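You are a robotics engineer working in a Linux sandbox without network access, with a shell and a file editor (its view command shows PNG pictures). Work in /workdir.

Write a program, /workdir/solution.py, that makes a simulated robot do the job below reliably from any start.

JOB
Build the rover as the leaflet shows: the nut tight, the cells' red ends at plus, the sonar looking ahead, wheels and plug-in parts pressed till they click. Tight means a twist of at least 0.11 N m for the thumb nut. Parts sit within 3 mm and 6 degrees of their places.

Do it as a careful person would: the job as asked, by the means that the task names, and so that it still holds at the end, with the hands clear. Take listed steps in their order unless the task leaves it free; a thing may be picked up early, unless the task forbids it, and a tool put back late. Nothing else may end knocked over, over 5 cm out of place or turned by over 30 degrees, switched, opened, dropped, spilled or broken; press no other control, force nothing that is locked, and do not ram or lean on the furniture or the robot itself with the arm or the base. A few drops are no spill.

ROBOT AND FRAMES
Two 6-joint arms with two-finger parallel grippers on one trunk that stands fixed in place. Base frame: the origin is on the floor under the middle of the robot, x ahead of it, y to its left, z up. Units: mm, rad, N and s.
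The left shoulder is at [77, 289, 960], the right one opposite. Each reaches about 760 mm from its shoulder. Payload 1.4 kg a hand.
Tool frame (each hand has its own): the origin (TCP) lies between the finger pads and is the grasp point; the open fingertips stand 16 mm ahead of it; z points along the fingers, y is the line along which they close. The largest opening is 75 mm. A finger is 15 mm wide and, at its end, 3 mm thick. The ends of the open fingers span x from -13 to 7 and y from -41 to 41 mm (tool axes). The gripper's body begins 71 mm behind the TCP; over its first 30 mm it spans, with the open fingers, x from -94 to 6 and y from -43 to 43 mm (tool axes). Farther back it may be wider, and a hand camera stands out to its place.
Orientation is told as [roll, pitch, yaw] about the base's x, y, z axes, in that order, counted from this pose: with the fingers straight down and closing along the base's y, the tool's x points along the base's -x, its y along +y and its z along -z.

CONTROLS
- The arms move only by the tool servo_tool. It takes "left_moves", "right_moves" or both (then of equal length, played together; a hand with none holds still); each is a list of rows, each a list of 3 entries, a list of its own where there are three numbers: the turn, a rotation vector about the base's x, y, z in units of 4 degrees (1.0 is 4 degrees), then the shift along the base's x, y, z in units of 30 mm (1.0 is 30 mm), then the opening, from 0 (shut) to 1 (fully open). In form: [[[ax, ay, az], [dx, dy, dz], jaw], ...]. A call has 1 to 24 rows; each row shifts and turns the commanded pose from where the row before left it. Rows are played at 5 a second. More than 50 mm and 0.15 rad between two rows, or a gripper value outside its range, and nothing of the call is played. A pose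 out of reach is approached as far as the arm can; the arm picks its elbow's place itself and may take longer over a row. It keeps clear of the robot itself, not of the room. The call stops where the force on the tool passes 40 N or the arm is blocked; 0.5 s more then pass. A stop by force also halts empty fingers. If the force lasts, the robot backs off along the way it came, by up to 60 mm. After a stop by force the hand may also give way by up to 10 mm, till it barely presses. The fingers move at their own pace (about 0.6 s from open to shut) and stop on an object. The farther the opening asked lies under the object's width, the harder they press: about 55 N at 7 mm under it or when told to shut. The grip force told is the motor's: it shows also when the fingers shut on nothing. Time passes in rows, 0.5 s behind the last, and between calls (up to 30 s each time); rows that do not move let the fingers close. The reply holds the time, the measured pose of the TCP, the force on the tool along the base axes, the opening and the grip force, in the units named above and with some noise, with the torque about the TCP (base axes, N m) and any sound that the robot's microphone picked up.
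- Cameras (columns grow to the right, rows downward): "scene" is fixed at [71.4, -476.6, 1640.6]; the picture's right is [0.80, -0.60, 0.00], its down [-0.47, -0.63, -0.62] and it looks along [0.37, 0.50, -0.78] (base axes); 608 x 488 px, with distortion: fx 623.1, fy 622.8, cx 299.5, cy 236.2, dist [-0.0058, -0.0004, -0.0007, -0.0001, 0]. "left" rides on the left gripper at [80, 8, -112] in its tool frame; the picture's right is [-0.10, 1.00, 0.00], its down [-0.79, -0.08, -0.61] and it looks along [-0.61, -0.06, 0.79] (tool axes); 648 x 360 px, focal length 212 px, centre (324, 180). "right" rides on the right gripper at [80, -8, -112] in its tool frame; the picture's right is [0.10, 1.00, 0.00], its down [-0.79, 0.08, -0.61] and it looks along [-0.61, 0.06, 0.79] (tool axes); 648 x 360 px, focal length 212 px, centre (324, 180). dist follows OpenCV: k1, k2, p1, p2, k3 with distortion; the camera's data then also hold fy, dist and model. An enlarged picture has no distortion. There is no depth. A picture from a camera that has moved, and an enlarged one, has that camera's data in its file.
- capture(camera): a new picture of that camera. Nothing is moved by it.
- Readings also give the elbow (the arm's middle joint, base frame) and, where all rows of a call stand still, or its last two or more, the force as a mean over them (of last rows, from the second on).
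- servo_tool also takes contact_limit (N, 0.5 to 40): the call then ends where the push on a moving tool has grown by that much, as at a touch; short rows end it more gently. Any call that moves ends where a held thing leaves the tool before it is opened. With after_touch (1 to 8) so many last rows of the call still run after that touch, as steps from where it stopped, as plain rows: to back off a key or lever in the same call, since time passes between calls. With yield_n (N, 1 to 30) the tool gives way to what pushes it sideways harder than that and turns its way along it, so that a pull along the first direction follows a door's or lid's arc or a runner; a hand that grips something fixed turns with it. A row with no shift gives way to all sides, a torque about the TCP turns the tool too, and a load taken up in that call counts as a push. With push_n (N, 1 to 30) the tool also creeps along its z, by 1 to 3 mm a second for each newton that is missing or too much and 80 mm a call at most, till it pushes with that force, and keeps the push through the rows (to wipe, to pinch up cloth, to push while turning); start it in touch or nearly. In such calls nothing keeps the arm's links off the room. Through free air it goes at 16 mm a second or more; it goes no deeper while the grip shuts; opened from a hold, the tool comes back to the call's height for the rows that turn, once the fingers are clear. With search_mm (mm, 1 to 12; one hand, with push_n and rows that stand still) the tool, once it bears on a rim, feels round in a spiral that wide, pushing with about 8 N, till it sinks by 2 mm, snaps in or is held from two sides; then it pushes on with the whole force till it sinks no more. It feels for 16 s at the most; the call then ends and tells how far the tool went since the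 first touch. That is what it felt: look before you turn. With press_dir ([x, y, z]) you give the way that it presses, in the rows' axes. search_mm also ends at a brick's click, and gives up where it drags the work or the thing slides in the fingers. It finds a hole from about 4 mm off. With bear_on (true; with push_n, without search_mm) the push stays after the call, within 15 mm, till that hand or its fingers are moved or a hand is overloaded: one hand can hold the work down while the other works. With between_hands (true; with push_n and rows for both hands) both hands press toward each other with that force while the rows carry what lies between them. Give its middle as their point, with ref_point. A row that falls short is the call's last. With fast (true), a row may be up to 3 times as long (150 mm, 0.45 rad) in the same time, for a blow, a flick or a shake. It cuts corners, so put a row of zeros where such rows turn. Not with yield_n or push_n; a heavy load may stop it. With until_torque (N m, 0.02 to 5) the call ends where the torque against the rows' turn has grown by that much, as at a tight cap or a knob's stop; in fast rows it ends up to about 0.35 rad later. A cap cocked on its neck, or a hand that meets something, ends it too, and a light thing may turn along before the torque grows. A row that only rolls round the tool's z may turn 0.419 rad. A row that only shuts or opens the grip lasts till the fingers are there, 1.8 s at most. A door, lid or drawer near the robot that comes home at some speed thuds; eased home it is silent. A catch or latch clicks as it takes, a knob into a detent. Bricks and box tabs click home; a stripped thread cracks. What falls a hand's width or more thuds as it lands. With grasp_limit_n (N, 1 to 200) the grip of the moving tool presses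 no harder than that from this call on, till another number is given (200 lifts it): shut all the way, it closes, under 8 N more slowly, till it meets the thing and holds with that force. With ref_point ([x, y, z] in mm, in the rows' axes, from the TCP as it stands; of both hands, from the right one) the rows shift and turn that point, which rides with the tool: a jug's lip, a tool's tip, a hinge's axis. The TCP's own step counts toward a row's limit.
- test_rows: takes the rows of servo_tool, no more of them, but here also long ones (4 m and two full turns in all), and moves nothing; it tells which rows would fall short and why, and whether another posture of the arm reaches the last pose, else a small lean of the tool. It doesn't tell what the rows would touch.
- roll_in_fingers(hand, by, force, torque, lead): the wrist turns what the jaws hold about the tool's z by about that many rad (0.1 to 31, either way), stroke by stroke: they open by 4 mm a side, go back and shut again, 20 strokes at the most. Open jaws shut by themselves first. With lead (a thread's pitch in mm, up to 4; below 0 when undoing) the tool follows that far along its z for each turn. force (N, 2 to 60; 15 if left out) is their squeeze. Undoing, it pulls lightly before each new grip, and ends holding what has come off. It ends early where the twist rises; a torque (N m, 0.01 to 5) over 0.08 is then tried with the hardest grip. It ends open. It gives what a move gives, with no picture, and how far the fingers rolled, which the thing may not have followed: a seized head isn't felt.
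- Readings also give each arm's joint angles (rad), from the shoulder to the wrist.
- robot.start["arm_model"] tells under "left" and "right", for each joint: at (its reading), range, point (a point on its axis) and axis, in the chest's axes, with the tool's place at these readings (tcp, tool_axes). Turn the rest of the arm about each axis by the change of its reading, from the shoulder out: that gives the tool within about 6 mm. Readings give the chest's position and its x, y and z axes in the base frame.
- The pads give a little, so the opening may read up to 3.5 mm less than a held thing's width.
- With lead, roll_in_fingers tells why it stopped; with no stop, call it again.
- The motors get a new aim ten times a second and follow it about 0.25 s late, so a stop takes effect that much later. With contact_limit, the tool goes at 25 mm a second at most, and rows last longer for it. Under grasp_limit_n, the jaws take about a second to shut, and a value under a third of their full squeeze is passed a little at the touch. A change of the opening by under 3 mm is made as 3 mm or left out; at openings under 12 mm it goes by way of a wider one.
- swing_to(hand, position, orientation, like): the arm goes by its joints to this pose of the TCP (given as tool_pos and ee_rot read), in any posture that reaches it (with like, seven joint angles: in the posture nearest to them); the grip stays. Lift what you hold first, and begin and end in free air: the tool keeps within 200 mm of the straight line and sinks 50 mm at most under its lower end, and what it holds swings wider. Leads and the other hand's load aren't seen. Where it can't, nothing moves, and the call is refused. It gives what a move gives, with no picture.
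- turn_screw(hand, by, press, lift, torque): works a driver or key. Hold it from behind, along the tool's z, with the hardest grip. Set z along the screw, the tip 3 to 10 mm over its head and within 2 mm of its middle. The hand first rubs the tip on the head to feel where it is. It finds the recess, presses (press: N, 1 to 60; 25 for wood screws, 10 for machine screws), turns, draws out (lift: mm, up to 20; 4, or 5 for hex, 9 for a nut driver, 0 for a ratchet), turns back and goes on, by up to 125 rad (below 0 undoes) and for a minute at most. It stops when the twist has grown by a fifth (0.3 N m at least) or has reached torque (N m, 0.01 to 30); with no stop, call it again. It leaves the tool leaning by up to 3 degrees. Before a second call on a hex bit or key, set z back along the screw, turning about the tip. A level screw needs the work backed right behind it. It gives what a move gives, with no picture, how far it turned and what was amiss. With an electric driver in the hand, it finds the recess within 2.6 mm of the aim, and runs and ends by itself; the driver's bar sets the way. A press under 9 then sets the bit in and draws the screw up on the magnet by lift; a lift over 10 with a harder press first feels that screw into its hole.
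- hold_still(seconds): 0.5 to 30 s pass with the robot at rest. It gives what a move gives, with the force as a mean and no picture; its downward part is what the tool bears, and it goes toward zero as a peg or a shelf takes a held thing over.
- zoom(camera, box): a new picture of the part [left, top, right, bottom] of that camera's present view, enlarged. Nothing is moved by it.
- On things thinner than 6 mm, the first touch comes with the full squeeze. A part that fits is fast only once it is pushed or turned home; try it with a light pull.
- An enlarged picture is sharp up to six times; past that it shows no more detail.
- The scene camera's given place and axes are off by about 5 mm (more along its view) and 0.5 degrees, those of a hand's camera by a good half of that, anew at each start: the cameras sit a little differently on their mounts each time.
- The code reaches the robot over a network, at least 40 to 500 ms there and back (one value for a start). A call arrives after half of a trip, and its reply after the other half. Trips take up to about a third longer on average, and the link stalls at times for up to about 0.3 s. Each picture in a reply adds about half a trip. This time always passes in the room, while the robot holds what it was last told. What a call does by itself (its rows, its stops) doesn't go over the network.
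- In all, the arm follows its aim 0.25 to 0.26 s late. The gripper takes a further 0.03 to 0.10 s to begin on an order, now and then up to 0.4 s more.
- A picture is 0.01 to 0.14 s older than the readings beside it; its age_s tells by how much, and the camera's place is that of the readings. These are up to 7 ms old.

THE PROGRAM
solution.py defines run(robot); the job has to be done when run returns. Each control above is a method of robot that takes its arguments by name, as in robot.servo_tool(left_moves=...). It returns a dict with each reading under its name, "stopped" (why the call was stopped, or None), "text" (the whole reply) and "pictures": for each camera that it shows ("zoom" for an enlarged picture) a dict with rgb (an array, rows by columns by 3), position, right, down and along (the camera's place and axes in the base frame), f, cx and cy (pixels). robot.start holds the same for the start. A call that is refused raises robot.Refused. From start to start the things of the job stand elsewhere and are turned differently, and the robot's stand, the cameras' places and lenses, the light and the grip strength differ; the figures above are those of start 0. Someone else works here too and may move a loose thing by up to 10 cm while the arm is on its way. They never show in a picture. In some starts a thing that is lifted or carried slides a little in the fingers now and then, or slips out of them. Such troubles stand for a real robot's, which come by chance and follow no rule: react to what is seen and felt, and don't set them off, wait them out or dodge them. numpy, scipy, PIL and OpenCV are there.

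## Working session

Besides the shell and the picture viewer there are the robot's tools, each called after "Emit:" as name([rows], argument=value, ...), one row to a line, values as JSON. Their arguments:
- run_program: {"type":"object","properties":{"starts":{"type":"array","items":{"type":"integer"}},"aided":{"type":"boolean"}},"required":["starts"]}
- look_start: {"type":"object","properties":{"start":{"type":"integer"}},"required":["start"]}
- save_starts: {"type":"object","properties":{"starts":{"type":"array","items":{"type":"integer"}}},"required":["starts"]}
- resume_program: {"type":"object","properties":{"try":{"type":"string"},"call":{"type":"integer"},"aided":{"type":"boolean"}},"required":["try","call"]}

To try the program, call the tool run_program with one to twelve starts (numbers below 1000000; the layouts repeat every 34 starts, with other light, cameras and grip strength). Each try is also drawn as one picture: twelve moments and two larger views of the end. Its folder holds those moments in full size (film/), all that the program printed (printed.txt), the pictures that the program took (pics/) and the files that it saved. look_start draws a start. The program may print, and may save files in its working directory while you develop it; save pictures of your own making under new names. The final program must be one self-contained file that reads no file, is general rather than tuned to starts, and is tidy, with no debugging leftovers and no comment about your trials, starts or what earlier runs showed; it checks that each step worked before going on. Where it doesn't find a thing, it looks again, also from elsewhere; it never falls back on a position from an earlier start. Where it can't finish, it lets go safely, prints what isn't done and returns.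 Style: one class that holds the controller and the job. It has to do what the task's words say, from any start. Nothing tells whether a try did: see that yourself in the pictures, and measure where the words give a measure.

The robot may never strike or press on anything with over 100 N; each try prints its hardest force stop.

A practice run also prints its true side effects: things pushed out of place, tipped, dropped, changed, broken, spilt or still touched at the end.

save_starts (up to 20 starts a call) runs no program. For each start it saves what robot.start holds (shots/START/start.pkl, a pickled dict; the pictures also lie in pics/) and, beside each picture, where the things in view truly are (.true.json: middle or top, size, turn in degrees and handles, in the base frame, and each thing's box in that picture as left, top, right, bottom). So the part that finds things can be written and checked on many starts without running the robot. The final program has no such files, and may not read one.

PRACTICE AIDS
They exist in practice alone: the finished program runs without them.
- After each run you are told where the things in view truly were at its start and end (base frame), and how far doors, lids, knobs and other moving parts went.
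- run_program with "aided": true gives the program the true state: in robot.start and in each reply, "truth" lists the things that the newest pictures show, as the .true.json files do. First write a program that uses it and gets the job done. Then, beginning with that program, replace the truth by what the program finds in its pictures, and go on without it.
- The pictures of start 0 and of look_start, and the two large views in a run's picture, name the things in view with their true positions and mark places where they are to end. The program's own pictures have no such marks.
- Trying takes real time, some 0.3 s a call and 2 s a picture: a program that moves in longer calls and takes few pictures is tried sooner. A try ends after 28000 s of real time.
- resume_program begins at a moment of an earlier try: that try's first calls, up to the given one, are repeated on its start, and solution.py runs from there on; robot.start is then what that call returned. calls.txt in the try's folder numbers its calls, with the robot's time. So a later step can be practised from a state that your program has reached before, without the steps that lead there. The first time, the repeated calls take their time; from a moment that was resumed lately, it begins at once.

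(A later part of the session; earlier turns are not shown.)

```bash
cd /workdir; cat src/f_motion.py
```

```text
# ---------------------------------------------------------------- the controller and the job

STIFFNESS = np.array([80e3, 80e3, 80e3, 10e3, 10e3, 10e3])
FRICTION = np.array([[-0.004, -0.025, -0.011, -0.008, -0.010, -0.007], [0.004, 0.020, 0.008, 0.008, 0.010, 0.008]])
LEADS = np.array([0.175, 0.175, 0.175, 0.48, 0.48, 0.48])
JERKS = np.array([0.003, 0.003, 0.006, 0.002, 0.0013, 0.002])
JOINT_CHOICES = np.array(list(itertools.product((0, 1), repeat=6))[1:])
HEADING, SHOULDER, WRIST = 0, 1, np.arange(6) > 2
SLACK = np.array([-0.0025, -0.0005, -0.0005, -0.0008, -0.0015, -0.0007])
SAG = np.array([0, 0.025, 0.025, 0.011, 0.009, 0])
CHASSIS_SLOTS = np.s_[60:64]
FOLDED = np.array([0.0, -0.1, 1.75, 1.25, 0.0, 0.0])
FULL_OPENING = 75.0
TIGHT = 0.24


class Setback(Exception):
    """A step that did not work and may be tried again."""


@dataclasses.dataclass(eq=False)
class Part:
    """A part with its pose on the table, its seat on the chassis, or its pose and width between the fingers.

    floor is how high over the table it rests, or None if it does not lie flat on a known level.
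    """

    kind: SimpleNamespace
    pose: np.ndarray
    floor: float = None
    seat: np.ndarray = None
    fast: bool = False
    has_clicked: bool = False
    proud: float = 0.0
    ends_told: bool = False
    held: np.ndarray = None
    taken: np.ndarray = None
    width: float = 0.0


class RoverBuilder:
    """Builds the rover with two soft arms, steering by the cameras on the hands."""

    def __init__(self, robot):
        self.robot, self.reading, self.heard = robot, dict(robot.start), ""
        self.arms = [arm_geometry(robot.start, side) for side in ("left", "right")]
        for k, (arm, side) in enumerate(zip(self.arms, ("left", "right"))):
            arm.side, arm.as_read = side, arm_geometry(robot.start, side)
            arm.joint_slots, arm.mount_slots, arm.base_slots = (np.s_[30 * k + a:30 * k + b] for a, b in ((0, 18), (18, 24), (24, 30)))
            arm.aim, arm.opening, arm.load, arm.trend = read_tool(robot.start, side), FULL_OPENING, None, np.zeros(6)
            arm.lens = picture(robot.start["pictures"][side])
            arm.mount, arm.table_tint = inverse(arm.aim) @ arm.lens.pose, None
            arm.home = FOLDED + (np.sign(arm.root[1]) * 0.75, 0, 0, 0, 0, 0)
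        # What is learnt on the way: the errors of each arm's joints, camera and base, then where the chassis lies.
        self.adopt(np.r_[np.tile(np.r_[np.zeros(6), SLACK, SAG, np.zeros(10), -0.013, 0], 2), 500, 0, 740, 0])
        doubts = np.r_[[0.012] * 3, [0.05] * 3, [0.001] * 6, 0.6 * SAG, [3] * 3, [0.005] * 3, [5] * 3, 0.005, 0.007, 0]
        causes = np.diag(np.r_[doubts, doubts, 100, 100, 20, 1])
        # A wrist that is out of true shows less at the fingertips than its lever would have it.
        causes[[24, 54], [3, 33]] = 250 * doubts[3]
        self.doubt = causes @ causes.T
        self.chassis, self.parts, self.lost_at, self.random = np.eye(4), [], None, np.random.default_rng(0)
        self.ready = self.stationed = False
        self.ground = np.where(MAP_PLACES[..., 0] > 480, 300, 100).astype(np.float32)
        self.bare, self.wood, self.board, self.kept_clear = np.zeros((4, *MAP_SHAPE), bool)

    # ------------------------------------------------------------ where the hands are

    def adopt(self, learnt):
        self.learnt = learnt
        for arm in self.arms:
            arm.base = nudged(frame(arm.root), learnt[arm.base_slots]) @ frame(-arm.root)

    def motors(self, arm):
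        return arm.zero + arm.signs * np.array(self.reading[arm.side + "_joint angles"])[JOINTS]

    def command(self, arm):
        return solve(arm.as_read, arm.aim)[0]

    def bend(self, arm, angles, trend):
        return bends(arm, angles, trend) @ self.learnt[arm.joint_slots]

    def joints(self, arm):
        """The true joint angles."""
        motors = self.motors(arm)
        return motors + self.bend(arm, motors, arm.trend)

    def tool(self, arm):
        return links(arm, self.joints(arm))[0]

    def mount(self, arm):
        return nudged(arm.mount, self.learnt[arm.mount_slots])

    def width(self, arm):
        return self.reading[arm.side + "_width"]

    def force(self, arm):
        return np.array(self.reading.get(arm.side + "_mean force", self.reading[arm.side + "_wrist_force"]))

    def table(self):
        return self.learnt[CHASSIS_SLOTS][2]

    def feasible(self, arm, tools):
        """The true joint angles for tool poses, and how many rad they keep from the joints' ends and full stretch.

        The pose as it truly is has to be within the arm's range as well as the pose as it is read.
        """
        angles = solve(arm, tools)[0]
        both = np.array([angles - self.learnt[arm.joint_slots][:6], solve(arm.as_read, tools)[0]])
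        room = np.minimum(both - arm.limits[:, 0], arm.limits[:, 1] - both).min(axis=-1)
        return angles, np.minimum(room, both[..., 2] - 0.25).min(axis=0)

    # ------------------------------------------------------------ moving

    def note(self, reply):
        self.reading = reply
        self.heard += str(reply.get("heard", ""))

    def clicked(self):
        """Whether something has snapped home in this step, and nothing has popped out since."""
        return self.heard.rfind("snap") > self.heard.rfind("pop")

    def send(self, commands, still=0, **options):
        """Play equally long lists of joint commands, given as (arm, list) pairs, and then rows that stand still."""
        rows = {}
        for arm, angles in commands:
            allowed = np.clip(np.reshape(angles, (-1, 6)), arm.limits[:, 0] + 0.03, arm.limits[:, 1] - 0.03)
            allowed[:, 2] = np.maximum(allowed[:, 2], 0.15)
            aims = [arm.aim, *links(arm.as_read, allowed)[0]]
            rows[arm.side] = [gap(a, b) for a, b in zip(aims, aims[1:])] + [np.zeros(6)] * still
        steps = np.array(list(rows.values()))
        sizes = np.maximum(np.linalg.norm(steps[..., :3], axis=-1) / 48, np.linalg.norm(steps[..., 3:], axis=-1) / 0.145)
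        cuts = np.maximum(1, np.ceil(sizes.max(axis=0))).astype(int)
        steps = np.repeat(steps / cuts[:, None], cuts, axis=1)
        for first in range(0, steps.shape[1], 24):
            moves = {}
            for (arm, _), part in zip(commands, steps[:, first:first + 24]):
                moves[arm.side + "_moves"] = [[(s[3:] / np.radians(4)).tolist(), (s[:3] / 30).tolist(),
                                               arm.opening / FULL_OPENING] for s in part]
                arm.aim = functools.reduce(nudged, part, arm.aim)
            self.note(self.robot.servo_tool(**moves, **options))
            if self.reading["stopped"]:
                self.halted([arm for arm, _ in commands])

    def halted(self, arms):
        """After a stop: let go of whatever is part of the rover, and get clear of it."""
        reason = self.reading["stopped"]
        fixed = [arm for arm in self.arms if arm.opening < self.width(arm) - 3 and (not arm.load or arm.load.seat is not None)]
        for arm in fixed:
            arm.opening, arm.load = min(FULL_OPENING, self.width(arm) + 12), None
        if fixed:
            self.note(self.robot.servo_tool(**{arm.side + "_moves": [[[0, 0, 0], [0, 0, 0], arm.opening / FULL_OPENING]] * 4
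                                               for arm in fixed}))
        for arm in arms:
            self.free(arm)
        raise Setback(reason)

    def free(self, arm):
        """After a call that leaves the commanded pose unknown: rise into free air and command a known one."""
        for _ in range(4):
            low = read_tool(self.reading, arm.side)[2, 3]
            rise = [[[0, 0, 0], [0, 0, 0.5], arm.opening / FULL_OPENING]] * 4
            self.note(self.robot.servo_tool(**{arm.side + "_moves": rise}))
            if read_tool(self.reading, arm.side)[2, 3] > low + 30:
                break
        arm.aim = read_tool(self.reading, arm.side)
        self.swing(arm, self.motors(arm))

    def swing(self, arm, motors):
        """Command joint angles outright. Rows only add to the commanded pose, which so drifts over time."""
        aim = links(arm.as_read, motors)[0]
        orientation = Rotation.from_matrix(aim[:3, :3] @ DOWN).as_euler("xyz")
        try:
            self.note(self.robot.swing_to(hand=arm.side, position=aim[:3, 3].tolist(), orientation=orientation.tolist(),
                                          like=list(self.reading[arm.side + "_joint angles"])))
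            arm.aim = aim
        except self.robot.Refused:
            pass

    def eased(self, arm):
        """The command that holds the arm where it is, with no heavy joint about to slip."""
        motors = self.motors(arm)
        return np.clip(self.command(arm), *motors + FRICTION * (2, 0.6, 0.6, 0.8, 2, 2))

    def commands(self, arm, path):
        """Commands that take the joints along a path of true angles, leading each by what its friction needs.

        The first of them only takes up the friction, so that the joints set off together.
        """
        here, command, result = self.joints(arm), self.eased(arm), []
        for angles in path:
            moving = np.abs(angles - here) > 0.0003
            arm.trend = np.where(moving, np.sign(angles - here), arm.trend)
            for at in [angles] if result else [here, angles]:
                lead = np.where(arm.trend > 0, FRICTION[1], FRICTION[0]) - self.bend(arm, at - self.learnt[arm.joint_slots][:6], arm.trend)
                command = np.where(moving, at + lead, command)
                result.append(command)
            here = np.where(moving, angles, here)
        return result

    def straight(self, arm, goal, step):
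        """True joint angles along the straight way to a tool pose, at most step mm apart."""
        start = self.tool(arm)
        way = gap(start, goal)
        n = int(max(np.linalg.norm(way[:3]) / step, np.linalg.norm(way[3:]) / 0.1)) + 1
        return solve(arm, np.array([nudged(start, way * (k + 1) / n) for k in range(n)]))[0]

    def follow(self, arm, path, still=2):
        self.send([(arm, self.commands(arm, path))], still)

    def glide(self, arm, goal, step=12, still=2):
        self.follow(arm, self.straight(arm, goal, step), still)

    def best_step(self, arm, point, miss, weights, choices):
        """The joint step against a miss at a point. The joints move in jerks, so only those that help are used."""
        effects = choices[:, None] * (weights @ jacobian(arm, self.joints(arm), point))
        normal = effects.transpose(0, 2, 1) @ effects + 80 * np.eye(6)
        steps = -np.linalg.solve(normal, (weights @ miss @ effects)[..., None])[..., 0]
        left = np.sum((weights @ miss + np.einsum("nij,nj->ni", effects, steps)) ** 2, axis=1)
        return steps[np.argmin(left + np.sum((effects * JERKS) ** 2, axis=(1, 2)) + 80 * np.sum(steps ** 2, axis=1))]

    def trim(self, arm, measure, point, ways, mm, along, tries=9, wrist_only=False):
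        """Correct a miss at a point of the tool till it is within so many mm beside some ways, and along them.

        The wrist's joints always take a run-up from the same side, so that their friction is the same each time.
        """
        weights, marks, boost = (6 if wrist_only else 32) * np.eye(6), np.full(6, np.nan), np.zeros(6)
        choices = JOINT_CHOICES[:7] if wrist_only else JOINT_CHOICES
        free = np.linalg.pinv(ways) @ ways
        weights[:3, :3] = np.eye(3) - (1 - min(0.6, mm / along)) * free
        for leeway in np.linspace(1, 2, tries):
            miss = measure() / leeway
            if (np.linalg.norm([miss[:3] - free @ miss[:3], free @ miss[:3], miss[3:]], axis=1) < (mm, along, 0.035)).all():
                return True
            before, miss = self.joints(arm), miss * leeway
            step = self.best_step(arm, carry(self.tool(arm), point), miss, weights, choices)
            fine, wrist = np.abs(step).max() < 0.025, WRIST & (np.abs(step) > 0.0004)
            ends = self.commands(arm, [before + step + np.sign(step) * boost])
            rows = np.linspace(*ends, int(np.linalg.norm(miss[:3]) / 4) + 3)
            if fine:
                fresh = self.motors(arm) + step + FRICTION[1]
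                marks = np.where(wrist, np.where(np.isnan(marks), fresh, marks + step), marks)
                run_up = np.c_[[1, 1, 0.3, 0.1, 0]] * (FRICTION[0] - FRICTION[1] - 0.004 - np.maximum(step, 0))
                rows = np.where(wrist, marks + run_up, ends[0] + np.c_[[0, 0, 0.4, 0.8, 1]] * (ends[1] - ends[0]))
                arm.trend = np.where(wrist, 1.0, arm.trend)
            else:
                marks[:] = np.nan
            self.send([(arm, rows)], 1)
            self.tell("trim", fine, step, self.joints(arm) - before)
            boost = (boost + 0.003) * (~WRIST & (step != 0) & ((self.joints(arm) - before) * step < 0.25 * step ** 2))
        return False

    def settle(self, arm, goal, mm=1.5, along=2.0):
        """Come down to a tool pose by the arm's own readings."""
        if apart(self.tool(arm), goal)[0] > 10:
            self.glide(arm, shifted(goal, 2 * Z), 10)
        self.trim(arm, lambda: gap(goal @ frame(TIP), self.tool(arm) @ frame(TIP)), TIP, [Z], mm, along, 5)

    def arc(self, arm, joint, point, toward):
        """The way that a point goes when one joint alone moves it, which is the steadiest move of the arm."""
        way = unit(jacobian(arm, self.joints(arm), point)[:3, joint])
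        return way * np.sign(way @ toward)

    def sweep(self, arm, joint, mm, toward):
        """Move the tool so many mm by one joint alone."""
        angles = self.joints(arm)
        motion = jacobian(arm, angles, self.tool(arm)[:3, 3])[:3, joint]
        step = mm / np.linalg.norm(motion) * np.sign(motion @ toward)
        self.follow(arm, angles + np.linspace(0, step, 4)[1:, None] * np.eye(6)[joint])

    def grip(self, arm, opening, **options):
        still = 3 if abs(opening - self.width(arm)) < 15 and not options else 6
        arm.opening = float(np.clip(opening, 0, FULL_OPENING))
        self.send([(arm, [])], still, **options)

    def joint_path(self, arm, corners):
        """Joint angles through the corners, spaced so that each is one row from the last."""
        path = []
        for a, b in zip(corners, corners[1:]):
            tools = links(arm, np.linspace(a, b, 9))[0]
            mm, degrees = np.max([apart(p, q) for p, q in zip(tools, tools[1:])], axis=0) * 8
            path += list(np.linspace(a, b, int(max(mm / 40, degrees / 7.5)) + 2)[1:])

    def travel(self, arm, goal, still=2):
        """Go through free air to true joint angles, drawing the arm up and in as far as the things on the way need."""
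        other = self.partner(arm)
        if np.abs(self.joints(other) - other.home).max() > 0.15:
            self.route(other, other.home, 0)
        self.route(arm, goal, still)

    def partner(self, arm):
        return self.arms[arm is self.arms[0]]

    def route(self, arm, goal, still):
        start, heights, other = self.joints(arm), grown(self.heights(), 14), self.partner(arm)
        points = np.vstack(hand_points(max(arm.opening, self.width(arm))))
        if arm.load:
            points = np.vstack([points, carry(arm.load.held, arm.load.kind.shape.corners[::3])])

        def room(path):
            tools, joints, _ = links(arm, path)
            wrists = joints[:, 3:5] - 60 * Z
            return np.min([headroom(heights, tools, points), (wrists[..., 2] - heights[cells_of(wrists)]).min(axis=1),
                           clearance(arm, path, other, self.joints(other)[None])], axis=0)

        def drawn(angles, share):
            return angles + share * (FOLDED - angles) * (0, 1, 1, 1, share, 0)

        enough, best = min(20, room(np.array([start, goal])).min() - 2), None
        for share in (0, 0.1, 0.2, 0.35, 0.5, 0.75, 1):
            path = self.joint_path(arm, [start, drawn(start, share), drawn(goal, share), goal] if share else [start, goal])
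            rooms = room(np.vstack([path, (path[1:] + path[:-1]) / 2]))
            mark = min(rooms.min() - enough, np.percentile(rooms, 40) - (20 if len(path) > 4 else enough))
            if best is None or mark > best[0]:
                best = mark, path
            if mark >= 0:
                break
        self.swing(arm, self.command(arm))
        self.follow(arm, best[1], still)

    def lift(self, arm, mm, still=0):
        """Rise straight up, as far toward mm as the arm reaches."""
        tool = self.tool(arm)
        goals = np.array([shifted(tool, h * Z) for h in np.linspace(mm, 0.25 * mm, 4)])
        self.glide(arm, goals[np.argmax(self.feasible(arm, goals)[1] > -0.05)], 10, still)

    def pushing(self, arm, angles, point, force):
        """What to add to the commands for the hand to push with a force at a point."""
        return force @ jacobian(arm, angles, point)[:3] / STIFFNESS

    def heights(self, *without):
        """A map of how high things stand."""
        heights = self.ground + np.float32(self.table())
        stamp(heights, CHASSIS, self.chassis)
        for part in self.parts:
            if part not in without and not any(arm.load is part for arm in self.arms):
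                stamp(heights, part.kind.shape, self.pose_of(part))
        return heights

    def pose_of(self, part):
        return part.pose if part.seat is None else self.chassis @ part.seat
```

```bash
cd /workdir; cat src/g_see.py src/g_survey.py
```

```text
    # ------------------------------------------------------------ looking

    def photo(self, arm, point, span):
        """An enlarged picture that shows about span mm round a point."""
        camera = self.tool(arm) @ self.mount(arm)
        local = carry(inverse(camera), point)
        half = arm.lens.size / 2 / np.clip(arm.lens.size[1] * local[2] / (arm.lens.f * span), 1, 6)
        middle = np.clip(pixels(arm.lens, local), half, arm.lens.size - half)
        return self.snap(arm, np.r_[middle - half, middle + half])

    def snap(self, arm, box):
        reply = self.robot.zoom(camera=arm.side, box=[int(round(side)) for side in box])
        self.note({**self.reading, "heard": "", **reply})
        pic = picture(reply["pictures"]["zoom"])
        pic.arm, pic.motors, pic.trend = arm, self.motors(arm), arm.trend
        pic.fingers = finger_shape(round(self.width(arm) + (1.5 if arm.load else 0), 1))
        self.place_camera(pic)
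        return pic

    def place_camera(self, pic):
        pic.joints = pic.motors + self.bend(pic.arm, pic.motors, pic.trend)
        pic.tool = links(pic.arm, pic.joints)[0]
        pic.pose = pic.tool @ self.mount(pic.arm)

    def scenery(self, pic, without=None):
        """All known things but one, with their poses in the camera's axes."""
        things = [(pic.fingers, pic.tool)] + ([] if without is CHASSIS else [(CHASSIS, self.chassis)])
        for part in self.parts:
            if part is not without:
                holder = next((arm for arm in self.arms if arm.load is part), None)
                things.append((part.kind.shape, self.tool(holder) @ part.held if holder else self.pose_of(part)))
        return [(body, inverse(pic.pose) @ pose) for body, pose in things]

    def match(self, pic, body, pose, others, mm, degrees, axes=np.eye(3), seek=0.0, turns=(0,)):
        """Fit a shape that is guessed to within so many mm and degrees.

        It is first sought up to seek mm off in the picture, with each of the turns about the vertical.
        The result's mark is its score, less a little for how far it lies from the guess.
        """
        start = guess = inverse(pic.pose) @ pose
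        if seek:
            tries = [slide(pic, body, inverse(pic.pose) @ nudged(pose, np.r_[0, 0, 0, np.radians(by) * Z]), others, seek,
                           max(0.7, seek / 35)) for by in turns]
            start = max(tries, key=lambda tried: tried[1])[0]
        reaches = (5, 3, 3, 2, 1.2, 0.7, 0.5, 0.4)[0 if len(turns) > 1 else 2:]
        weight = spread(mm, degrees, pic.pose[:3, :3].T @ axes)

        def fitted(start, reaches):
            result = fit(pic, body, start, others, guess, weight, reaches)
            result.mark = result.score - 0.006 * gap(guess, result.pose) @ weight @ gap(guess, result.pose)
            return result

        result = fitted(start, reaches)
        for _ in range(10):
            if not 0.2 < result.score < 0.68:
                break
            jolt = self.random.multivariate_normal(np.zeros(6), np.linalg.inv(weight + spread(1.3, 5)))
            result = max(result, fitted(nudged(result.pose, jolt), (1.2, 0.7, 0.5, 0.4)), key=lambda tried: tried.mark)
        result.local, result.pose = result.pose, pic.pose @ result.pose
        return result

    def update(self, residual, noise):
        """Kalman step on what is learnt; residual() gives what a measurement misses by, and the slopes of that."""
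        prior = self.learnt.copy()
        for _ in range(4):
            miss, slopes_ = residual()
            miss, total = miss + slopes_ @ (self.learnt - prior), slopes_ @ self.doubt @ slopes_.T + noise
            gain = np.linalg.solve(total, slopes_ @ self.doubt).T
            self.adopt(prior + gain @ miss)
        if miss @ np.linalg.solve(total, miss) > 45:
            self.adopt(prior)
            return False
        self.doubt -= gain @ total @ gain.T
        return True

    def learn_mount(self, arm):
        """Find where the camera sits on the hand from the outline of the fingers."""
        for _ in range(2):
            pic = self.photo(arm, carry(self.tool(arm), (0, 0, -12)), 85)
            seen = self.match(pic, pic.fingers, pic.tool, [], 4, 0.4, seek=9)
            if seen.score > 0.55:
                break
        else:
            return False
        mount = inverse(seen.local)
        lever = swayed(mount[:3, :3], mount[:3, 3])
        noise = lever @ np.linalg.inv(seen.weight + spread(10, 2)) @ lever.T + np.linalg.inv(spread(0.2, 0.05))
        return self.update(lambda: (gap(self.mount(arm), mount), np.eye(len(self.learnt))[arm.mount_slots]), noise)

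    def resting_chassis(self):
        *place, heading = self.learnt[CHASSIS_SLOTS]
        return frame(place, turn(Z, np.degrees(heading)))

    def loosen_chassis(self, mm, degrees):
        self.doubt[[60, 61, 63], [60, 61, 63]] += np.array([mm, mm, np.radians(degrees)]) ** 2

    def expect_chassis(self, place, heading):
        """Forget where the chassis was, for a new guess."""
        self.learnt[CHASSIS_SLOTS][[0, 1, 3]] = *place, np.radians(heading)
        self.chassis = self.resting_chassis()
        self.loosen_chassis(60, 20)

    def learn_from_chassis(self, pic, seen):
        """The chassis lies flat on the table, so each sight of it tells how the arm's readings err."""
        arm = pic.arm

        def residual():
            self.place_camera(pic)
            pose, slopes_ = pic.pose @ seen.local, np.zeros((6, len(self.learnt)))
            slopes_[:, arm.joint_slots] = jacobian(arm, pic.joints, pose[:3, 3]) @ bends(arm, pic.motors, pic.trend)
            slopes_[:, arm.mount_slots] = swayed(pic.tool[:3, :3], pose[:3, 3] - pic.pose[:3, 3])
            slopes_[:, arm.base_slots] = swayed(np.eye(3), pose[:3, 3] - carry(arm.base, arm.root))
            slopes_[:, CHASSIS_SLOTS] = -np.eye(6)[:, [0, 1, 2, 5]]
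            return gap(pose, self.resting_chassis()), slopes_

        both, wobble = np.kron(np.eye(2), pic.pose[:3, :3]), 0.0012 * jacobian(arm, pic.joints, seen.pose[:3, 3])
        noise = both @ np.linalg.inv(seen.weight / 2 + spread(50, 20)) @ both.T + wobble @ wobble.T
        noise += np.linalg.inv(spread(0.2, 0.05))
        if not self.update(residual, noise):
            self.loosen_chassis(100, 60)
            self.update(residual, noise)
        self.place_camera(pic)
        self.chassis = pic.pose @ seen.local

    def see_chassis(self, pic, mm=3.0, degrees=1.0):
        others = self.scenery(pic, CHASSIS)
        seen = self.match(pic, CHASSIS, self.chassis, others, mm, degrees, seek=2.5 * mm,
                          turns=3 * np.arange(-(degrees // 2), degrees // 2 + 1))
        if seen.score > 0.6 and seen.count > 150:
            self.learn_from_chassis(pic, seen)
            return True
        return False

    def sight_chassis(self, arm, point, mm=3.0, degrees=1.0, span=130):
        """Look at the chassis round a point; gives the picture."""
        for more in (1, 3):
            pic = self.photo(arm, point, span * more ** 0.5)
            if self.see_chassis(pic, mm * more, degrees * more):
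                return pic
        raise Setback("the chassis is not where it was")

    def viewpoints(self, arm, target, near, far, count=4000):
        """Joint angles and camera poses, drawn at random, from which a point is seen clear of the fingers."""
        draw = self.random.uniform
        axes = Rotation.from_euler("ZYX", draw((-180, -50, -20), (180, 50, 20), (count, 3)), degrees=True).as_matrix() @ DOWN
        mount = self.mount(arm)
        sight = np.einsum("nij,nj->ni", axes @ mount[:3, :3], unit(draw((-0.3, -0.55, 1), (0.3, -0.3, 1), (count, 3))))
        tools = np.tile(np.eye(4), (count, 1, 1))
        tools[:, :3, :3], tools[:, :3, 3] = axes, target - sight * draw(near, far, (count, 1)) - axes @ mount[:3, 3]
        angles, room = self.feasible(arm, tools)
        good = (room > 0.2) & (sight[:, 2] < -0.3) & (tools[:, 0, 3] > 230) & (np.abs(angles[:, 0]) < 1.15)
        good[good] = headroom(grown(self.heights(), 20), tools[good], np.vstack(hand_points(FULL_OPENING))) > 30
        return angles[good], tools[good] @ mount

    def look_from(self, target, near, far, merit):
        """Bring a camera to where it sees a target from the way, of those it can, that has the most merit; gives the arm."""
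        options = []
        for arm in self.arms:
            angles, cameras = self.viewpoints(arm, target, near, far)
            marks = (merit(unit(cameras[:, :3, 3] - target)) - 0.06 * np.abs(angles - self.joints(arm)).max(axis=1)
                     - np.linalg.norm(cameras[:, :3, 3] - target, axis=1) / 2000)
            options += [(marks.max(), arm, angles[marks.argmax()])] if len(marks) else []
        if not options:
            raise Setback("a place on the table cannot be looked at")
        _, arm, angles = max(options, key=lambda option: option[0])
        self.travel(arm, angles, 3)
        return arm

    def look_down(self, target):
        return self.look_from(target, 170, 420, lambda ways: ways[:, 2])

    def calibrate(self, arm, views=6):
        """Look at the chassis in postures that differ in every joint."""
        taken, seen = [], 0
        for _ in range(views + 4):
            angles, cameras = self.viewpoints(arm, self.chassis[:3, 3], 220, 420)
            steep = unit(cameras[:, :3, 3] - self.chassis[:3, 3])[:, 2] > 0.55
            novelty = np.min([np.linalg.norm((angles - old) * (1, 1.5, 1, 1.5, 1.5, 0.6), axis=1) for old in taken]
                             or [-np.linalg.norm(angles - FOLDED, axis=1)], axis=0)
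            taken.append(angles[np.argmax(np.minimum(novelty, 1.2) + 9 * steep - 0.2 * np.abs(angles - self.joints(arm)).max(axis=1))])
            self.travel(arm, taken[-1], 3)
            rough = np.sqrt(self.doubt[arm.joint_slots, arm.joint_slots][3, 3]) * 400 + 3
            pic = self.photo(arm, self.chassis[:3, 3], 260)
            if self.see_chassis(pic, rough, rough / 4):
                seen += 1
                self.learn_tint(pic)
            if seen == views:
                break
        return seen >= 3

    # ------------------------------------------------------------ finding things

    def overlook(self, arm, ahead, aside):
        """Go to a high pose from which the table is seen round a place."""
        side = np.sign(arm.root[1])
        tilt = np.clip((ahead - 360) / 6, 5, 35)
        place = (270 + 2 * tilt, side * np.clip(side * aside, 20, 460), self.table() + 335)
        self.travel(arm, solve(arm, frame(place, turn(Y, -tilt) @ DOWN))[0], 3)

    def spot_chassis(self, arm):
        """Look for the yellow deck in all that a hand's camera sees."""
        pic = self.snap(arm, np.r_[0, 0, arm.lens.size])
        red, yellow, _ = np.moveaxis(tints(pic), -1, 0)
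        for points, area in blobs(pic, (yellow > 0.85) & (red > 0.05) & (red < 0.5), self.table() + DECK, 16)[:3]:
            if area < 2500 or not 200 < np.median(points[:, 0]) < 800:
                continue
            middle, (first, second), degrees = cv2.minAreaRect(points[:, :2].astype(np.float32))
            close = self.photo(arm, np.r_[middle, self.table()], 300)
            for heading in degrees + 90 * (first > second) + np.array([0, 180]):
                before = self.chassis, self.learnt.copy()
                self.expect_chassis(middle, heading)
                if self.see_chassis(close, 25, 9):
                    return True
                self.chassis, self.learnt = before
        return False

    def find_chassis(self):
        for ahead, aside in ((480, 100), (480, -100), (400, 250), (400, -250), (560, 200), (560, -200)):
            arm = self.arms[aside < 0]
            self.overlook(arm, ahead, aside)
            if self.spot_chassis(arm):
                return
        raise Setback("the chassis is nowhere to be seen")

    def learn_tint(self, pic):
        """The table's colour in this camera, from beside the chassis."""
        uv = self.random.uniform(0, 1, (20000, 2)) * pic.size
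        beyond = (np.abs(carry(inverse(self.chassis), on_plane(pic, uv, self.table()))[:, :2]) - (50, 122)).max(axis=1)
        u, v = uv[(beyond > 10) & (beyond < 70)].astype(int).T
        samples = tints(pic)[v, u]
        pic.arm.table_tint = commonest_tint(samples, np.median(samples, axis=0))

    def size_up(self, pic, kind, place, ups, leaning=False):
        """The best fit of a kind of part that rests near a place with one of the axes up."""
        others, tries = self.scenery(pic), []
        leans = [np.zeros(3), X, Y, -X, -Y][:5 if leaning else 1]
        for up, lean in itertools.product(ups, leans):
            ways = len(variants(kind, lying(kind, up, place, 0)))
            for heading in np.arange(0, 360 / ways, 15):
                pose = nudged(lying(kind, up, place, heading), np.r_[4 * Z * lean.any(), 0.35 * lean])
                tries.append((*slide(pic, kind.shape, inverse(pic.pose) @ pose, others, 0.4 * kind.size.max() + 6, 1.0), pose))
        fits = []
        for local, _, pose in sorted(tries, key=lambda tried: -tried[1])[:10 if leaning else 4]:
            pose[:3, 3] = on_plane(pic, pixels(pic, local[:3, 3]), pose[2, 3])
            fits.append(self.match(pic, kind.shape, pose, others, *((5, 12) if leaning else ((10, 10, 2.5), (0.7, 0.7, 12)))))
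        return max(fits, key=lambda seen: seen.score)

    def clues(self, pic, kind):
        """Places on the table, not taken by known things, that show about as much of a kind's colour as it has."""
        places, table, wood = [], painted(pic, "table"), painted(pic, "wood")
        areas = np.prod(kind.size) / kind.size
        ring = np.array([turn(Z, a)[0] for a in range(0, 360, 15)]) * (0.6 * kind.size.max() + 8)
        for points, area in blobs(pic, painted(pic, kind.paint), self.table() + np.median(kind.size) / 2, 3):
            place = points.mean(axis=0)
            local = carry(inverse(pic.pose), np.vstack([place, place + ring]))
            uv = pixels(pic, local[1:])
            u, v = uv[within(pic, uv, 0)].astype(int).T
            if (0.15 * areas.min() < area < 1.3 * np.linalg.norm(areas) and 200 < place[0] < 800
                    and np.linalg.norm(local[0]) < 650 and (table | wood)[v, u].sum() > 5
                    and np.isinf(cast(self.scenery(pic), np.zeros(3), unit(local[:1]))[0][0])):
                places.append(np.r_[place[:2], self.table() + BOARD * (wood[v, u].sum() > table[v, u].sum())])
        return places

    def missing(self):
        return [kind for kind in SEARCH_ORDER if sum(part.kind is kind for part in self.parts) < len(kind.seats)]

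    def gather(self, pic, any_way):
        """Take a closer look at whatever in a picture could be a missing part."""
        for kind in self.missing():
            for place in self.clues(pic, kind):
                if kind not in self.missing() or any(np.linalg.norm(self.pose_of(part)[:2, 3] - place[:2]) < 12 for part in self.parts):
                    continue
                close = self.photo(pic.arm, place + 8 * Z, 70 + kind.size.max())
                for ups in (kind.rests[:1], kind.rests[1:])[:1 + any_way]:
                    seen = self.size_up(close, kind, place, ups)
                    self.tell("clue", kind, close, seen)
                    if seen.score > kind.likeness + 0.08:
                        self.parts.append(Part(kind, tidied(kind, seen.pose), place[2] - self.table()))
                        break

    def oddities(self, pic, kind):
        """The pixels of the chassis that show no deck where it should be bare, or a kind's colour where nothing has it."""
        uv = 3 * np.indices(pic.size // 3).T + 1.5
        paints = cast(self.scenery(pic), np.zeros(3), rays_at(pic, uv).reshape(-1, 3))[1].reshape(uv.shape[:2])
        unlike = np.abs(PALETTE - PALETTE[PAINT[kind.paint]]).max(axis=1) > 50
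        unlike[[PAINT["table"], PAINT["finger"], PAINT["unsure"]]] = False
        deck, other = (cv2.resize(cv2.erode(mask.astype(np.uint8), np.ones((3, 3))), pic.size, interpolation=cv2.INTER_NEAREST) > 0
                       for mask in (paints == PAINT["deck"], unlike[paints]))
        return (deck & ~painted(pic, "gold")) | (other & painted(pic, kind.paint))

    def gather_strays(self, arm):
        """Find the missing parts that have come to lie on the chassis."""
        pic = self.sight_chassis(arm, self.chassis[:3, 3], 4, 2, 220)
        for kind in self.missing():
            height = self.table() + DECK + 3
            for points, area in blobs(pic, self.oddities(pic, kind), height + np.median(kind.size) / 2, 4)[:2]:
                if kind in self.missing() and area > 0.2 * np.prod(kind.size) / kind.size.max():
                    place = np.r_[points.mean(axis=0)[:2], height]
                    close = self.sight_chassis(arm, place, span=80 + kind.size.max())
                    seen = self.size_up(close, kind, place, kind.rests, leaning=True)
                    self.tell("clue", kind, close, seen)
                    if seen.score > kind.likeness + 0.08:
                        self.parts.append(Part(kind, tidied(kind, seen.pose)))

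    def scan(self, arm, any_way=False):
        """Note the bare table and the wheel rest, and find missing parts, in what a camera sees beyond its fingers."""
        (width, height), places = arm.lens.size, MAP_PLACES + self.table() * Z
        for left in (0, 0.45 * width):
            pic = self.snap(arm, (left, 0, left + 0.55 * width, 0.55 * height))
            local = carry(inverse(pic.pose), places)
            uv = pixels(pic, local)
            shown = within(pic, uv, 1) & (local[..., 2] > 50) & (np.linalg.norm(local, axis=-1) < 800)
            on_deck = carry(inverse(self.chassis), on_plane(pic, uv[shown], self.table() + DECK / 2))
            shown[shown] = (np.abs(on_deck[:, :2]) > (62, 135)).any(axis=1)
            u, v = uv[shown].astype(int).T
            for paint, known in (("table", self.bare), ("wood", self.wood)):
                known[shown] |= cv2.morphologyEx(painted(pic, paint).astype(np.uint8), cv2.MORPH_OPEN, np.ones((5, 5)))[v, u] > 0
            self.gather(pic, any_way)

    def chart(self):
        """Guess how high all else stands: the wider a patch that is not seen to be flat, the higher."""
        known = np.zeros(MAP_SHAPE, np.float32)
        for body, pose in [(CHASSIS, self.chassis)] + [(part.kind.shape, self.pose_of(part)) for part in self.parts]:
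            stamp(known, body, pose)
        self.bare = joined(self.bare | (grown(known, 16) > 0), [self.chassis[:3, 3]])
        board = cv2.morphologyEx(self.wood.astype(np.uint8), cv2.MORPH_OPEN, np.ones((4, 4)))
        board = cv2.morphologyEx(board, cv2.MORPH_CLOSE, np.ones((25, 25))) > 0
        self.board |= joined(board, [part.pose[:3, 3] for part in self.parts if part.floor == BOARD and part.seat is None])
        behind = np.maximum.accumulate(self.bare, axis=0) | (MAP_PLACES[..., 0] > 500)
        width = cv2.distanceTransform((behind & ~self.bare & ~(self.board & self.wood)).astype(np.uint8), cv2.DIST_L2, 3) * CELL_MM
        cone = np.minimum(3.5 * np.maximum(width - 3, 0), np.where(MAP_PLACES[..., 0] > 480, 300, 100))
        self.ground = np.maximum(cone, BOARD * self.board).astype(np.float32)
        self.bare &= ~self.board

    def survey(self):
        ahead, aside = self.chassis[:2, 3]
        for arm in self.arms[::-1]:
            for farther, wider in ((60, 90), (-70, 270)):
                self.overlook(arm, ahead + farther, aside + wider * np.sign(arm.root[1]))
                self.scan(arm)
        self.chart()
```

```bash
cd /workdir; cat src/h_plan.py src/h_station.py
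```

```text
    # ------------------------------------------------------------ planning

    def obstacles(self, *without):
        heights = self.heights(*without)
        return SimpleNamespace(close=grown(heights, 2), near=grown(heights, 6), wide=grown(heights, 14))

    def costs(self, arm, tools, opening, obstacles):
        """How awkward each tool pose is to come down to; endless where it is out of reach or meets something."""
        angles, room = self.feasible(arm, tools)
        above = tools.copy()
        above[:, 2, 3] += 30
        room = np.minimum(room, self.feasible(arm, above)[1] + 0.1)
        good = np.flatnonzero((room > 0.1) & (np.abs(angles[:, 0]) < 1.3) & (tools[:, 0, 3] > 180))
        ends, rest = hand_points(opening)
        good = good[headroom(obstacles.close, tools[good], ends) > 1]
        good = good[headroom(obstacles.near, tools[good], rest) > 4]
        wrists = links(arm, angles[good])[1][:, 3:5] - 60 * Z
        good = good[(wrists[..., 2] > obstacles.wide[cells_of(wrists)]).all(axis=1)]
        tight = ((headroom(obstacles.near, tools[good], ends) < 1) * 0.5
                 + np.clip(1 - headroom(obstacles.wide, tools[good], rest) / 15, 0, 1))
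        costs = np.full(len(tools), np.inf)
        costs[good] = tight + 4 * np.maximum(0, 0.4 - room[good]) + 0.1 * np.abs(angles[good, 5])
        return costs

    def free_spots(self, part, obstacles, count=16):
        """Places on bare table, well apart, where a part can be put down, each with a cost."""
        bare = self.bare & (obstacles.close < self.table() + 1) & ~self.kept_clear
        room = cv2.distanceTransform(bare.astype(np.uint8), cv2.DIST_L2, 3) * CELL_MM
        places = MAP_PLACES[..., :2]
        reach = np.min([np.linalg.norm(places - arm.root[:2], axis=-1) for arm in self.arms], axis=0)
        merit = (np.minimum(room, 70) - 0.5 * np.maximum(0, np.abs(reach - 350) - 70)
                 - 0.1 * np.linalg.norm(places - self.chassis[:2, 3], axis=-1))
        merit[room < np.linalg.norm(part.kind.shape.corners, axis=1).max() + 14] = -np.inf
        spots = []
        while len(spots) < count and np.isfinite(merit.max()):
            best = np.unravel_index(merit.argmax(), MAP_SHAPE)
            spots.append((np.r_[places[best], self.table()], (70 - merit[best]) / 60))
            merit[np.linalg.norm(places - places[best], axis=-1) < 45] = -np.inf
        if not spots:
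            raise Setback("there is no room on the table")
        return spots

    def seating_costs(self, arm, kind, poses, hold):
        """What tells against each seat: a weak push, or for a wheel, its spin and a wrist that cannot raise it by a sideways swing."""
        _, joints, axes = links(arm, solve(arm, poses @ hold.pose)[0])
        levers = np.abs(np.cross(axes, poses[:, None, :3, 3] - joints)[..., 2])
        if kind is WHEEL:
            return np.maximum(0, 40 - levers[:, 4]) / 4 + 10 * (1 - poses[:, 2, 2])
        return np.maximum(0, 1.35 * kind.push - 1 / (levers / LEADS / STIFFNESS).max(axis=1)) / 2

    def best_moves(self, kind, starts, goals, goal_costs, seating, obstacles):
        """For each start pose, the cheapest way to take the part and bring it to one of the goal poses."""
        takes, puts = (np.array([variants(kind, pose) for pose in poses]) for poses in (starts, goals))
        if not seating:
            puts = puts[:, :1]
        goal_costs, puts = np.repeat(goal_costs, puts.shape[1]), puts.reshape(-1, 4, 4)
        totals, moves = np.full(len(starts), np.inf), [None] * len(starts)
        for hold, arm in itertools.product(holds(kind, upward(starts[0]), upward(goals[0]), seating), self.arms):
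            tools = takes @ hold.pose
            take = self.costs(arm, tools.reshape(-1, 4, 4), hold.width + 8, obstacles).reshape(takes.shape[:2])
            if np.isinf(take.min()):
                continue
            put = self.costs(arm, puts @ hold.pose, hold.width + (2 if seating else 8), obstacles) + goal_costs
            if seating:
                put += self.seating_costs(arm, kind, puts, hold)
            tilting = (hold.tilts[0] / 45) ** 2 + (hold.tilts[1] / (14 if seating else 45)) ** 2
            cost = take.min(axis=1) + put.min() + tilting + hold.width / 100
            for k in np.flatnonzero(cost < totals):
                totals[k], moves[k] = cost[k], SimpleNamespace(
                    arm=arm, hold=hold, start=takes[k, take[k].argmin()], goal=puts[put.argmin()], seating=seating,
                    chassis=self.chassis)
        return totals, moves

    def plan(self, part, seats):
        """The first move of the shortest series that brings a part to a seat, putting it down on the way if need be.

        With no seats, it is a move that puts the part out of the way.
        """
        kind, obstacles = part.kind, self.obstacles(part)
        spots = functools.lru_cache(None)(lambda: self.free_spots(part, obstacles))

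        def onward(starts, stops):
            if not stops and not seats:
                return np.zeros(len(starts)), None
            goals, costs = staged(stops) if stops else (self.chassis @ np.array(seats), np.zeros(len(seats)))
            if not len(goals) or (not stops and upward(starts[0])[2] != 1):
                return np.full(len(starts), np.inf), [None] * len(starts)
            return self.best_moves(kind, starts, goals, costs, not stops, obstacles)

        @functools.lru_cache(None)
        def staged(stops):
            poses, costs = resting_poses(kind, np.array(stops[0]), spots())
            ways = len(variants(kind, poses[0, 0]))
            distinct = max(1, poses.shape[1] // ways)
            costs = costs + np.tile(onward(poses[:, :distinct].reshape(-1, 4, 4), stops[1:])[0].reshape(-1, distinct),
                                    poses.shape[1] // distinct)
            return poses[np.isfinite(costs)], costs[np.isfinite(costs)]

        flat, usual = part.floor is not None, [tuple(rest) for rest in kind.rests[:2]]
        best, start = (np.inf, None), laid_flat(kind, part.pose, self.table() + part.floor) if flat else part.pose
        for length in range(0 if seats and flat else 1, 5):
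            for stops in itertools.product(*[dict.fromkeys(usual + [tuple(upward(start))]), usual, usual, usual][:length]):
                ups = np.array([upward(start), *stops])
                if (ups[-1][2] == 1 or not seats) and all(a @ b >= 0 for a, b in zip(ups, ups[1:])):
                    (cost,), (move,) = onward(start[None], stops)
                    if cost + 3 * length < best[0]:
                        best = cost + 3 * length, move
            if best[0] < 3 * length + 6:
                break
        if best[1] is None:
            raise Setback(f"there is no way to take the {kind.name}")
        return best[1]

    # ------------------------------------------------------------ the chassis's place

    def awkwardness(self, poses):
        """How ill each pose of the chassis suits the work: both arms have to press the wheels, and one all the rest."""
        roots = np.array([arm.root[:2] for arm in self.arms])
        marks = np.einsum("nij,pj->npi", poses[:, :2], [(0, PEG, 0, 1), (0, FRONT, 0, 1), (0, AXLE, 0, 1)])
        spans = marks[:, :, None] - roots
        levers, sideways = np.linalg.norm(spans, axis=-1), np.abs(np.einsum("nai,ni->na", spans[:, 2], poses[:, :2, 1]))
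        excess = np.c_[levers[:, 0].min(axis=1) - 470, levers[:, 1].min(axis=1) - 420, levers[:, 2].max(axis=1) - 560,
                       sideways.max(axis=1) - 365, 75 - np.abs(marks[:, 2, 1])]
        return np.maximum(0, excess).sum(axis=1) / 12 + (poses[:, 0, 0] / 0.3) ** 2

    def plan_station(self):
        """The poses through which the chassis is slid to a good place, and the loose parts that are in its way."""
        loose = [part for part in self.parts if part.seat is None]
        outlines = np.array([carry(part.pose, block(part.kind.size)) for part in loose]).reshape(-1, 8, 3)
        late = np.array([part.kind not in (MOTOR, CLAMP, NUT) for part in loose], bool)
        goals = np.array([self.chassis] + [
            frame((x, y, self.chassis[2, 3]), turn(Z, heading + off)) for x in range(350, 460, 10)
            for y in range(-200, 201, 10) for heading in (-90, 90) for off in range(-20, 21, 10)])
        deck, hubs = (np.array(list(itertools.product(np.linspace(-x, x, 13), np.linspace(*y, 25), [0])))
                      for x, y in ((58, (-130, 130)), (92, (AXLE - 30, AXLE + 30))))
        costs, best = self.awkwardness(goals) + (np.arange(len(goals)) > 0), (np.inf, [self.chassis], [])
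        for k in np.argsort(costs):
            if costs[k] > best[0]:
                break
            way = gap(self.chassis, goals[k])
            if not self.bare[cells_of(carry(goals[k], np.vstack([deck, hubs])))].all() or abs(way[5]) > 2:
                continue
            count = int(np.linalg.norm(way[:3]) / 8 + abs(way[5]) * 14) + 1
            path = [nudged(self.chassis, way * share) for share in np.linspace(0, 1, count + 1)[1:]]
            local = np.array([carry(inverse(pose), outlines)[..., :2] for pose in path])
            in_way = overlap(local, (60, 132)).any(axis=0) | overlap(local[-1], (66, 136))
            in_way = in_way * (k > 0) | overlap(local[-1] - (0, AXLE), (125, 36)) & late | overlap(local[-1] - (0, AXLE), (75, 14))
            cost = costs[k] + 0.7 * in_way.sum() + count / 25
            if cost < best[0] and all(self.bare[cells_of(carry(pose, 0.9 * deck))].all() for pose in path):
                best = cost, path, list(itertools.compress(loose, in_way))
        return best[1:]

    def keep_clear(self, path):
        """Reserve the table that the chassis sweeps, and that which the hands need beside the wheels."""
        zone = np.zeros(MAP_SHAPE, np.float32)
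        for pose in path:
            stamp(zone, SimpleNamespace(bodies=[block((112, 256, 2))]), pose)
        stamp(zone, SimpleNamespace(bodies=[block((330, 70, 2), (0, AXLE, 0))]), path[-1])
        self.kept_clear = zone > 0

    def plan_drag(self, path):
        """The arm, and its tool's pose on the chassis, that holds a pair of cell clips through most of the poses."""
        obstacles, options = self.obstacles(), []
        for arm, x, y, tilt, spin in itertools.product(self.arms, (-24, 24), CELL_ROWS, range(-20, 21, 10), (0, 180)):
            hold = frame((x, y, DECK + 3), turn(Y, tilt) @ turn(Z, spin) @ DOWN) @ frame(-TIP)
            rooms = np.minimum.accumulate(self.feasible(arm, np.array(path) @ hold)[1])
            cost = self.costs(arm, shifted(self.chassis @ hold, 10 * Z)[None], 33, obstacles)[0] + (tilt / 20) ** 2
            options.append((cost + 20 * np.mean(rooms < 0.1) + 4 * np.mean(np.maximum(0, 0.4 - rooms)), arm, hold, rooms))
        cost, arm, hold, rooms = min(options, key=lambda option: option[0])
        if not cost < 20:
            raise Setback("the chassis is out of reach")
        return arm, hold, np.array(path)[rooms >= 0.1]

    def drag(self, path):
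        arm, hold, path = self.plan_drag(path)
        arm.opening = 35.0
        self.travel(arm, solve(arm, shifted(self.chassis @ hold, 45 * Z))[0], 3)
        for height in (20, 0):
            self.sight_chassis(arm, carry(self.chassis, hold[:3, 3]), 5, 2)
            self.settle(arm, shifted(self.chassis @ hold, height * Z))
        self.grip(arm, 0)
        if abs(self.width(arm) - 23.5) > 3:
            self.let_go(arm, 35)
            raise Setback("the fingers missed the chassis")
        hold = inverse(self.chassis) @ self.tool(arm)
        self.follow(arm, solve(arm, path @ hold)[0], 3)
        self.relax(arm)
        moved = self.tool(arm) @ inverse(hold)
        self.expect_chassis(moved[:2, 3], np.degrees(np.arctan2(moved[1, 0], moved[0, 0])))
        self.let_go(arm, 35)
        self.sight_chassis(arm, self.chassis[:3, 3], 8, 4)

    def station(self):
        """Slide the chassis to where the arms work well on it, first putting aside the parts that are in the way."""
        path, in_way = self.plan_station()
        self.keep_clear(path)
        self.tell("station", path[-1][:2, 3], np.degrees(np.arctan2(path[-1][1, 0], path[-1][0, 0])), [part.kind.name for part in in_way])
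        for part in in_way:
            move = self.plan(part, [])
            self.take(part, move)
            self.put_down(part, move)
        if np.greater(apart(self.chassis, path[-1]), 1).any():
            self.drag(path)
            if np.greater(apart(self.chassis, path[-1]), (12, 6)).any():
                raise Setback("the chassis is not yet in its place")
        self.keep_clear([self.chassis])
        self.stationed = True
```

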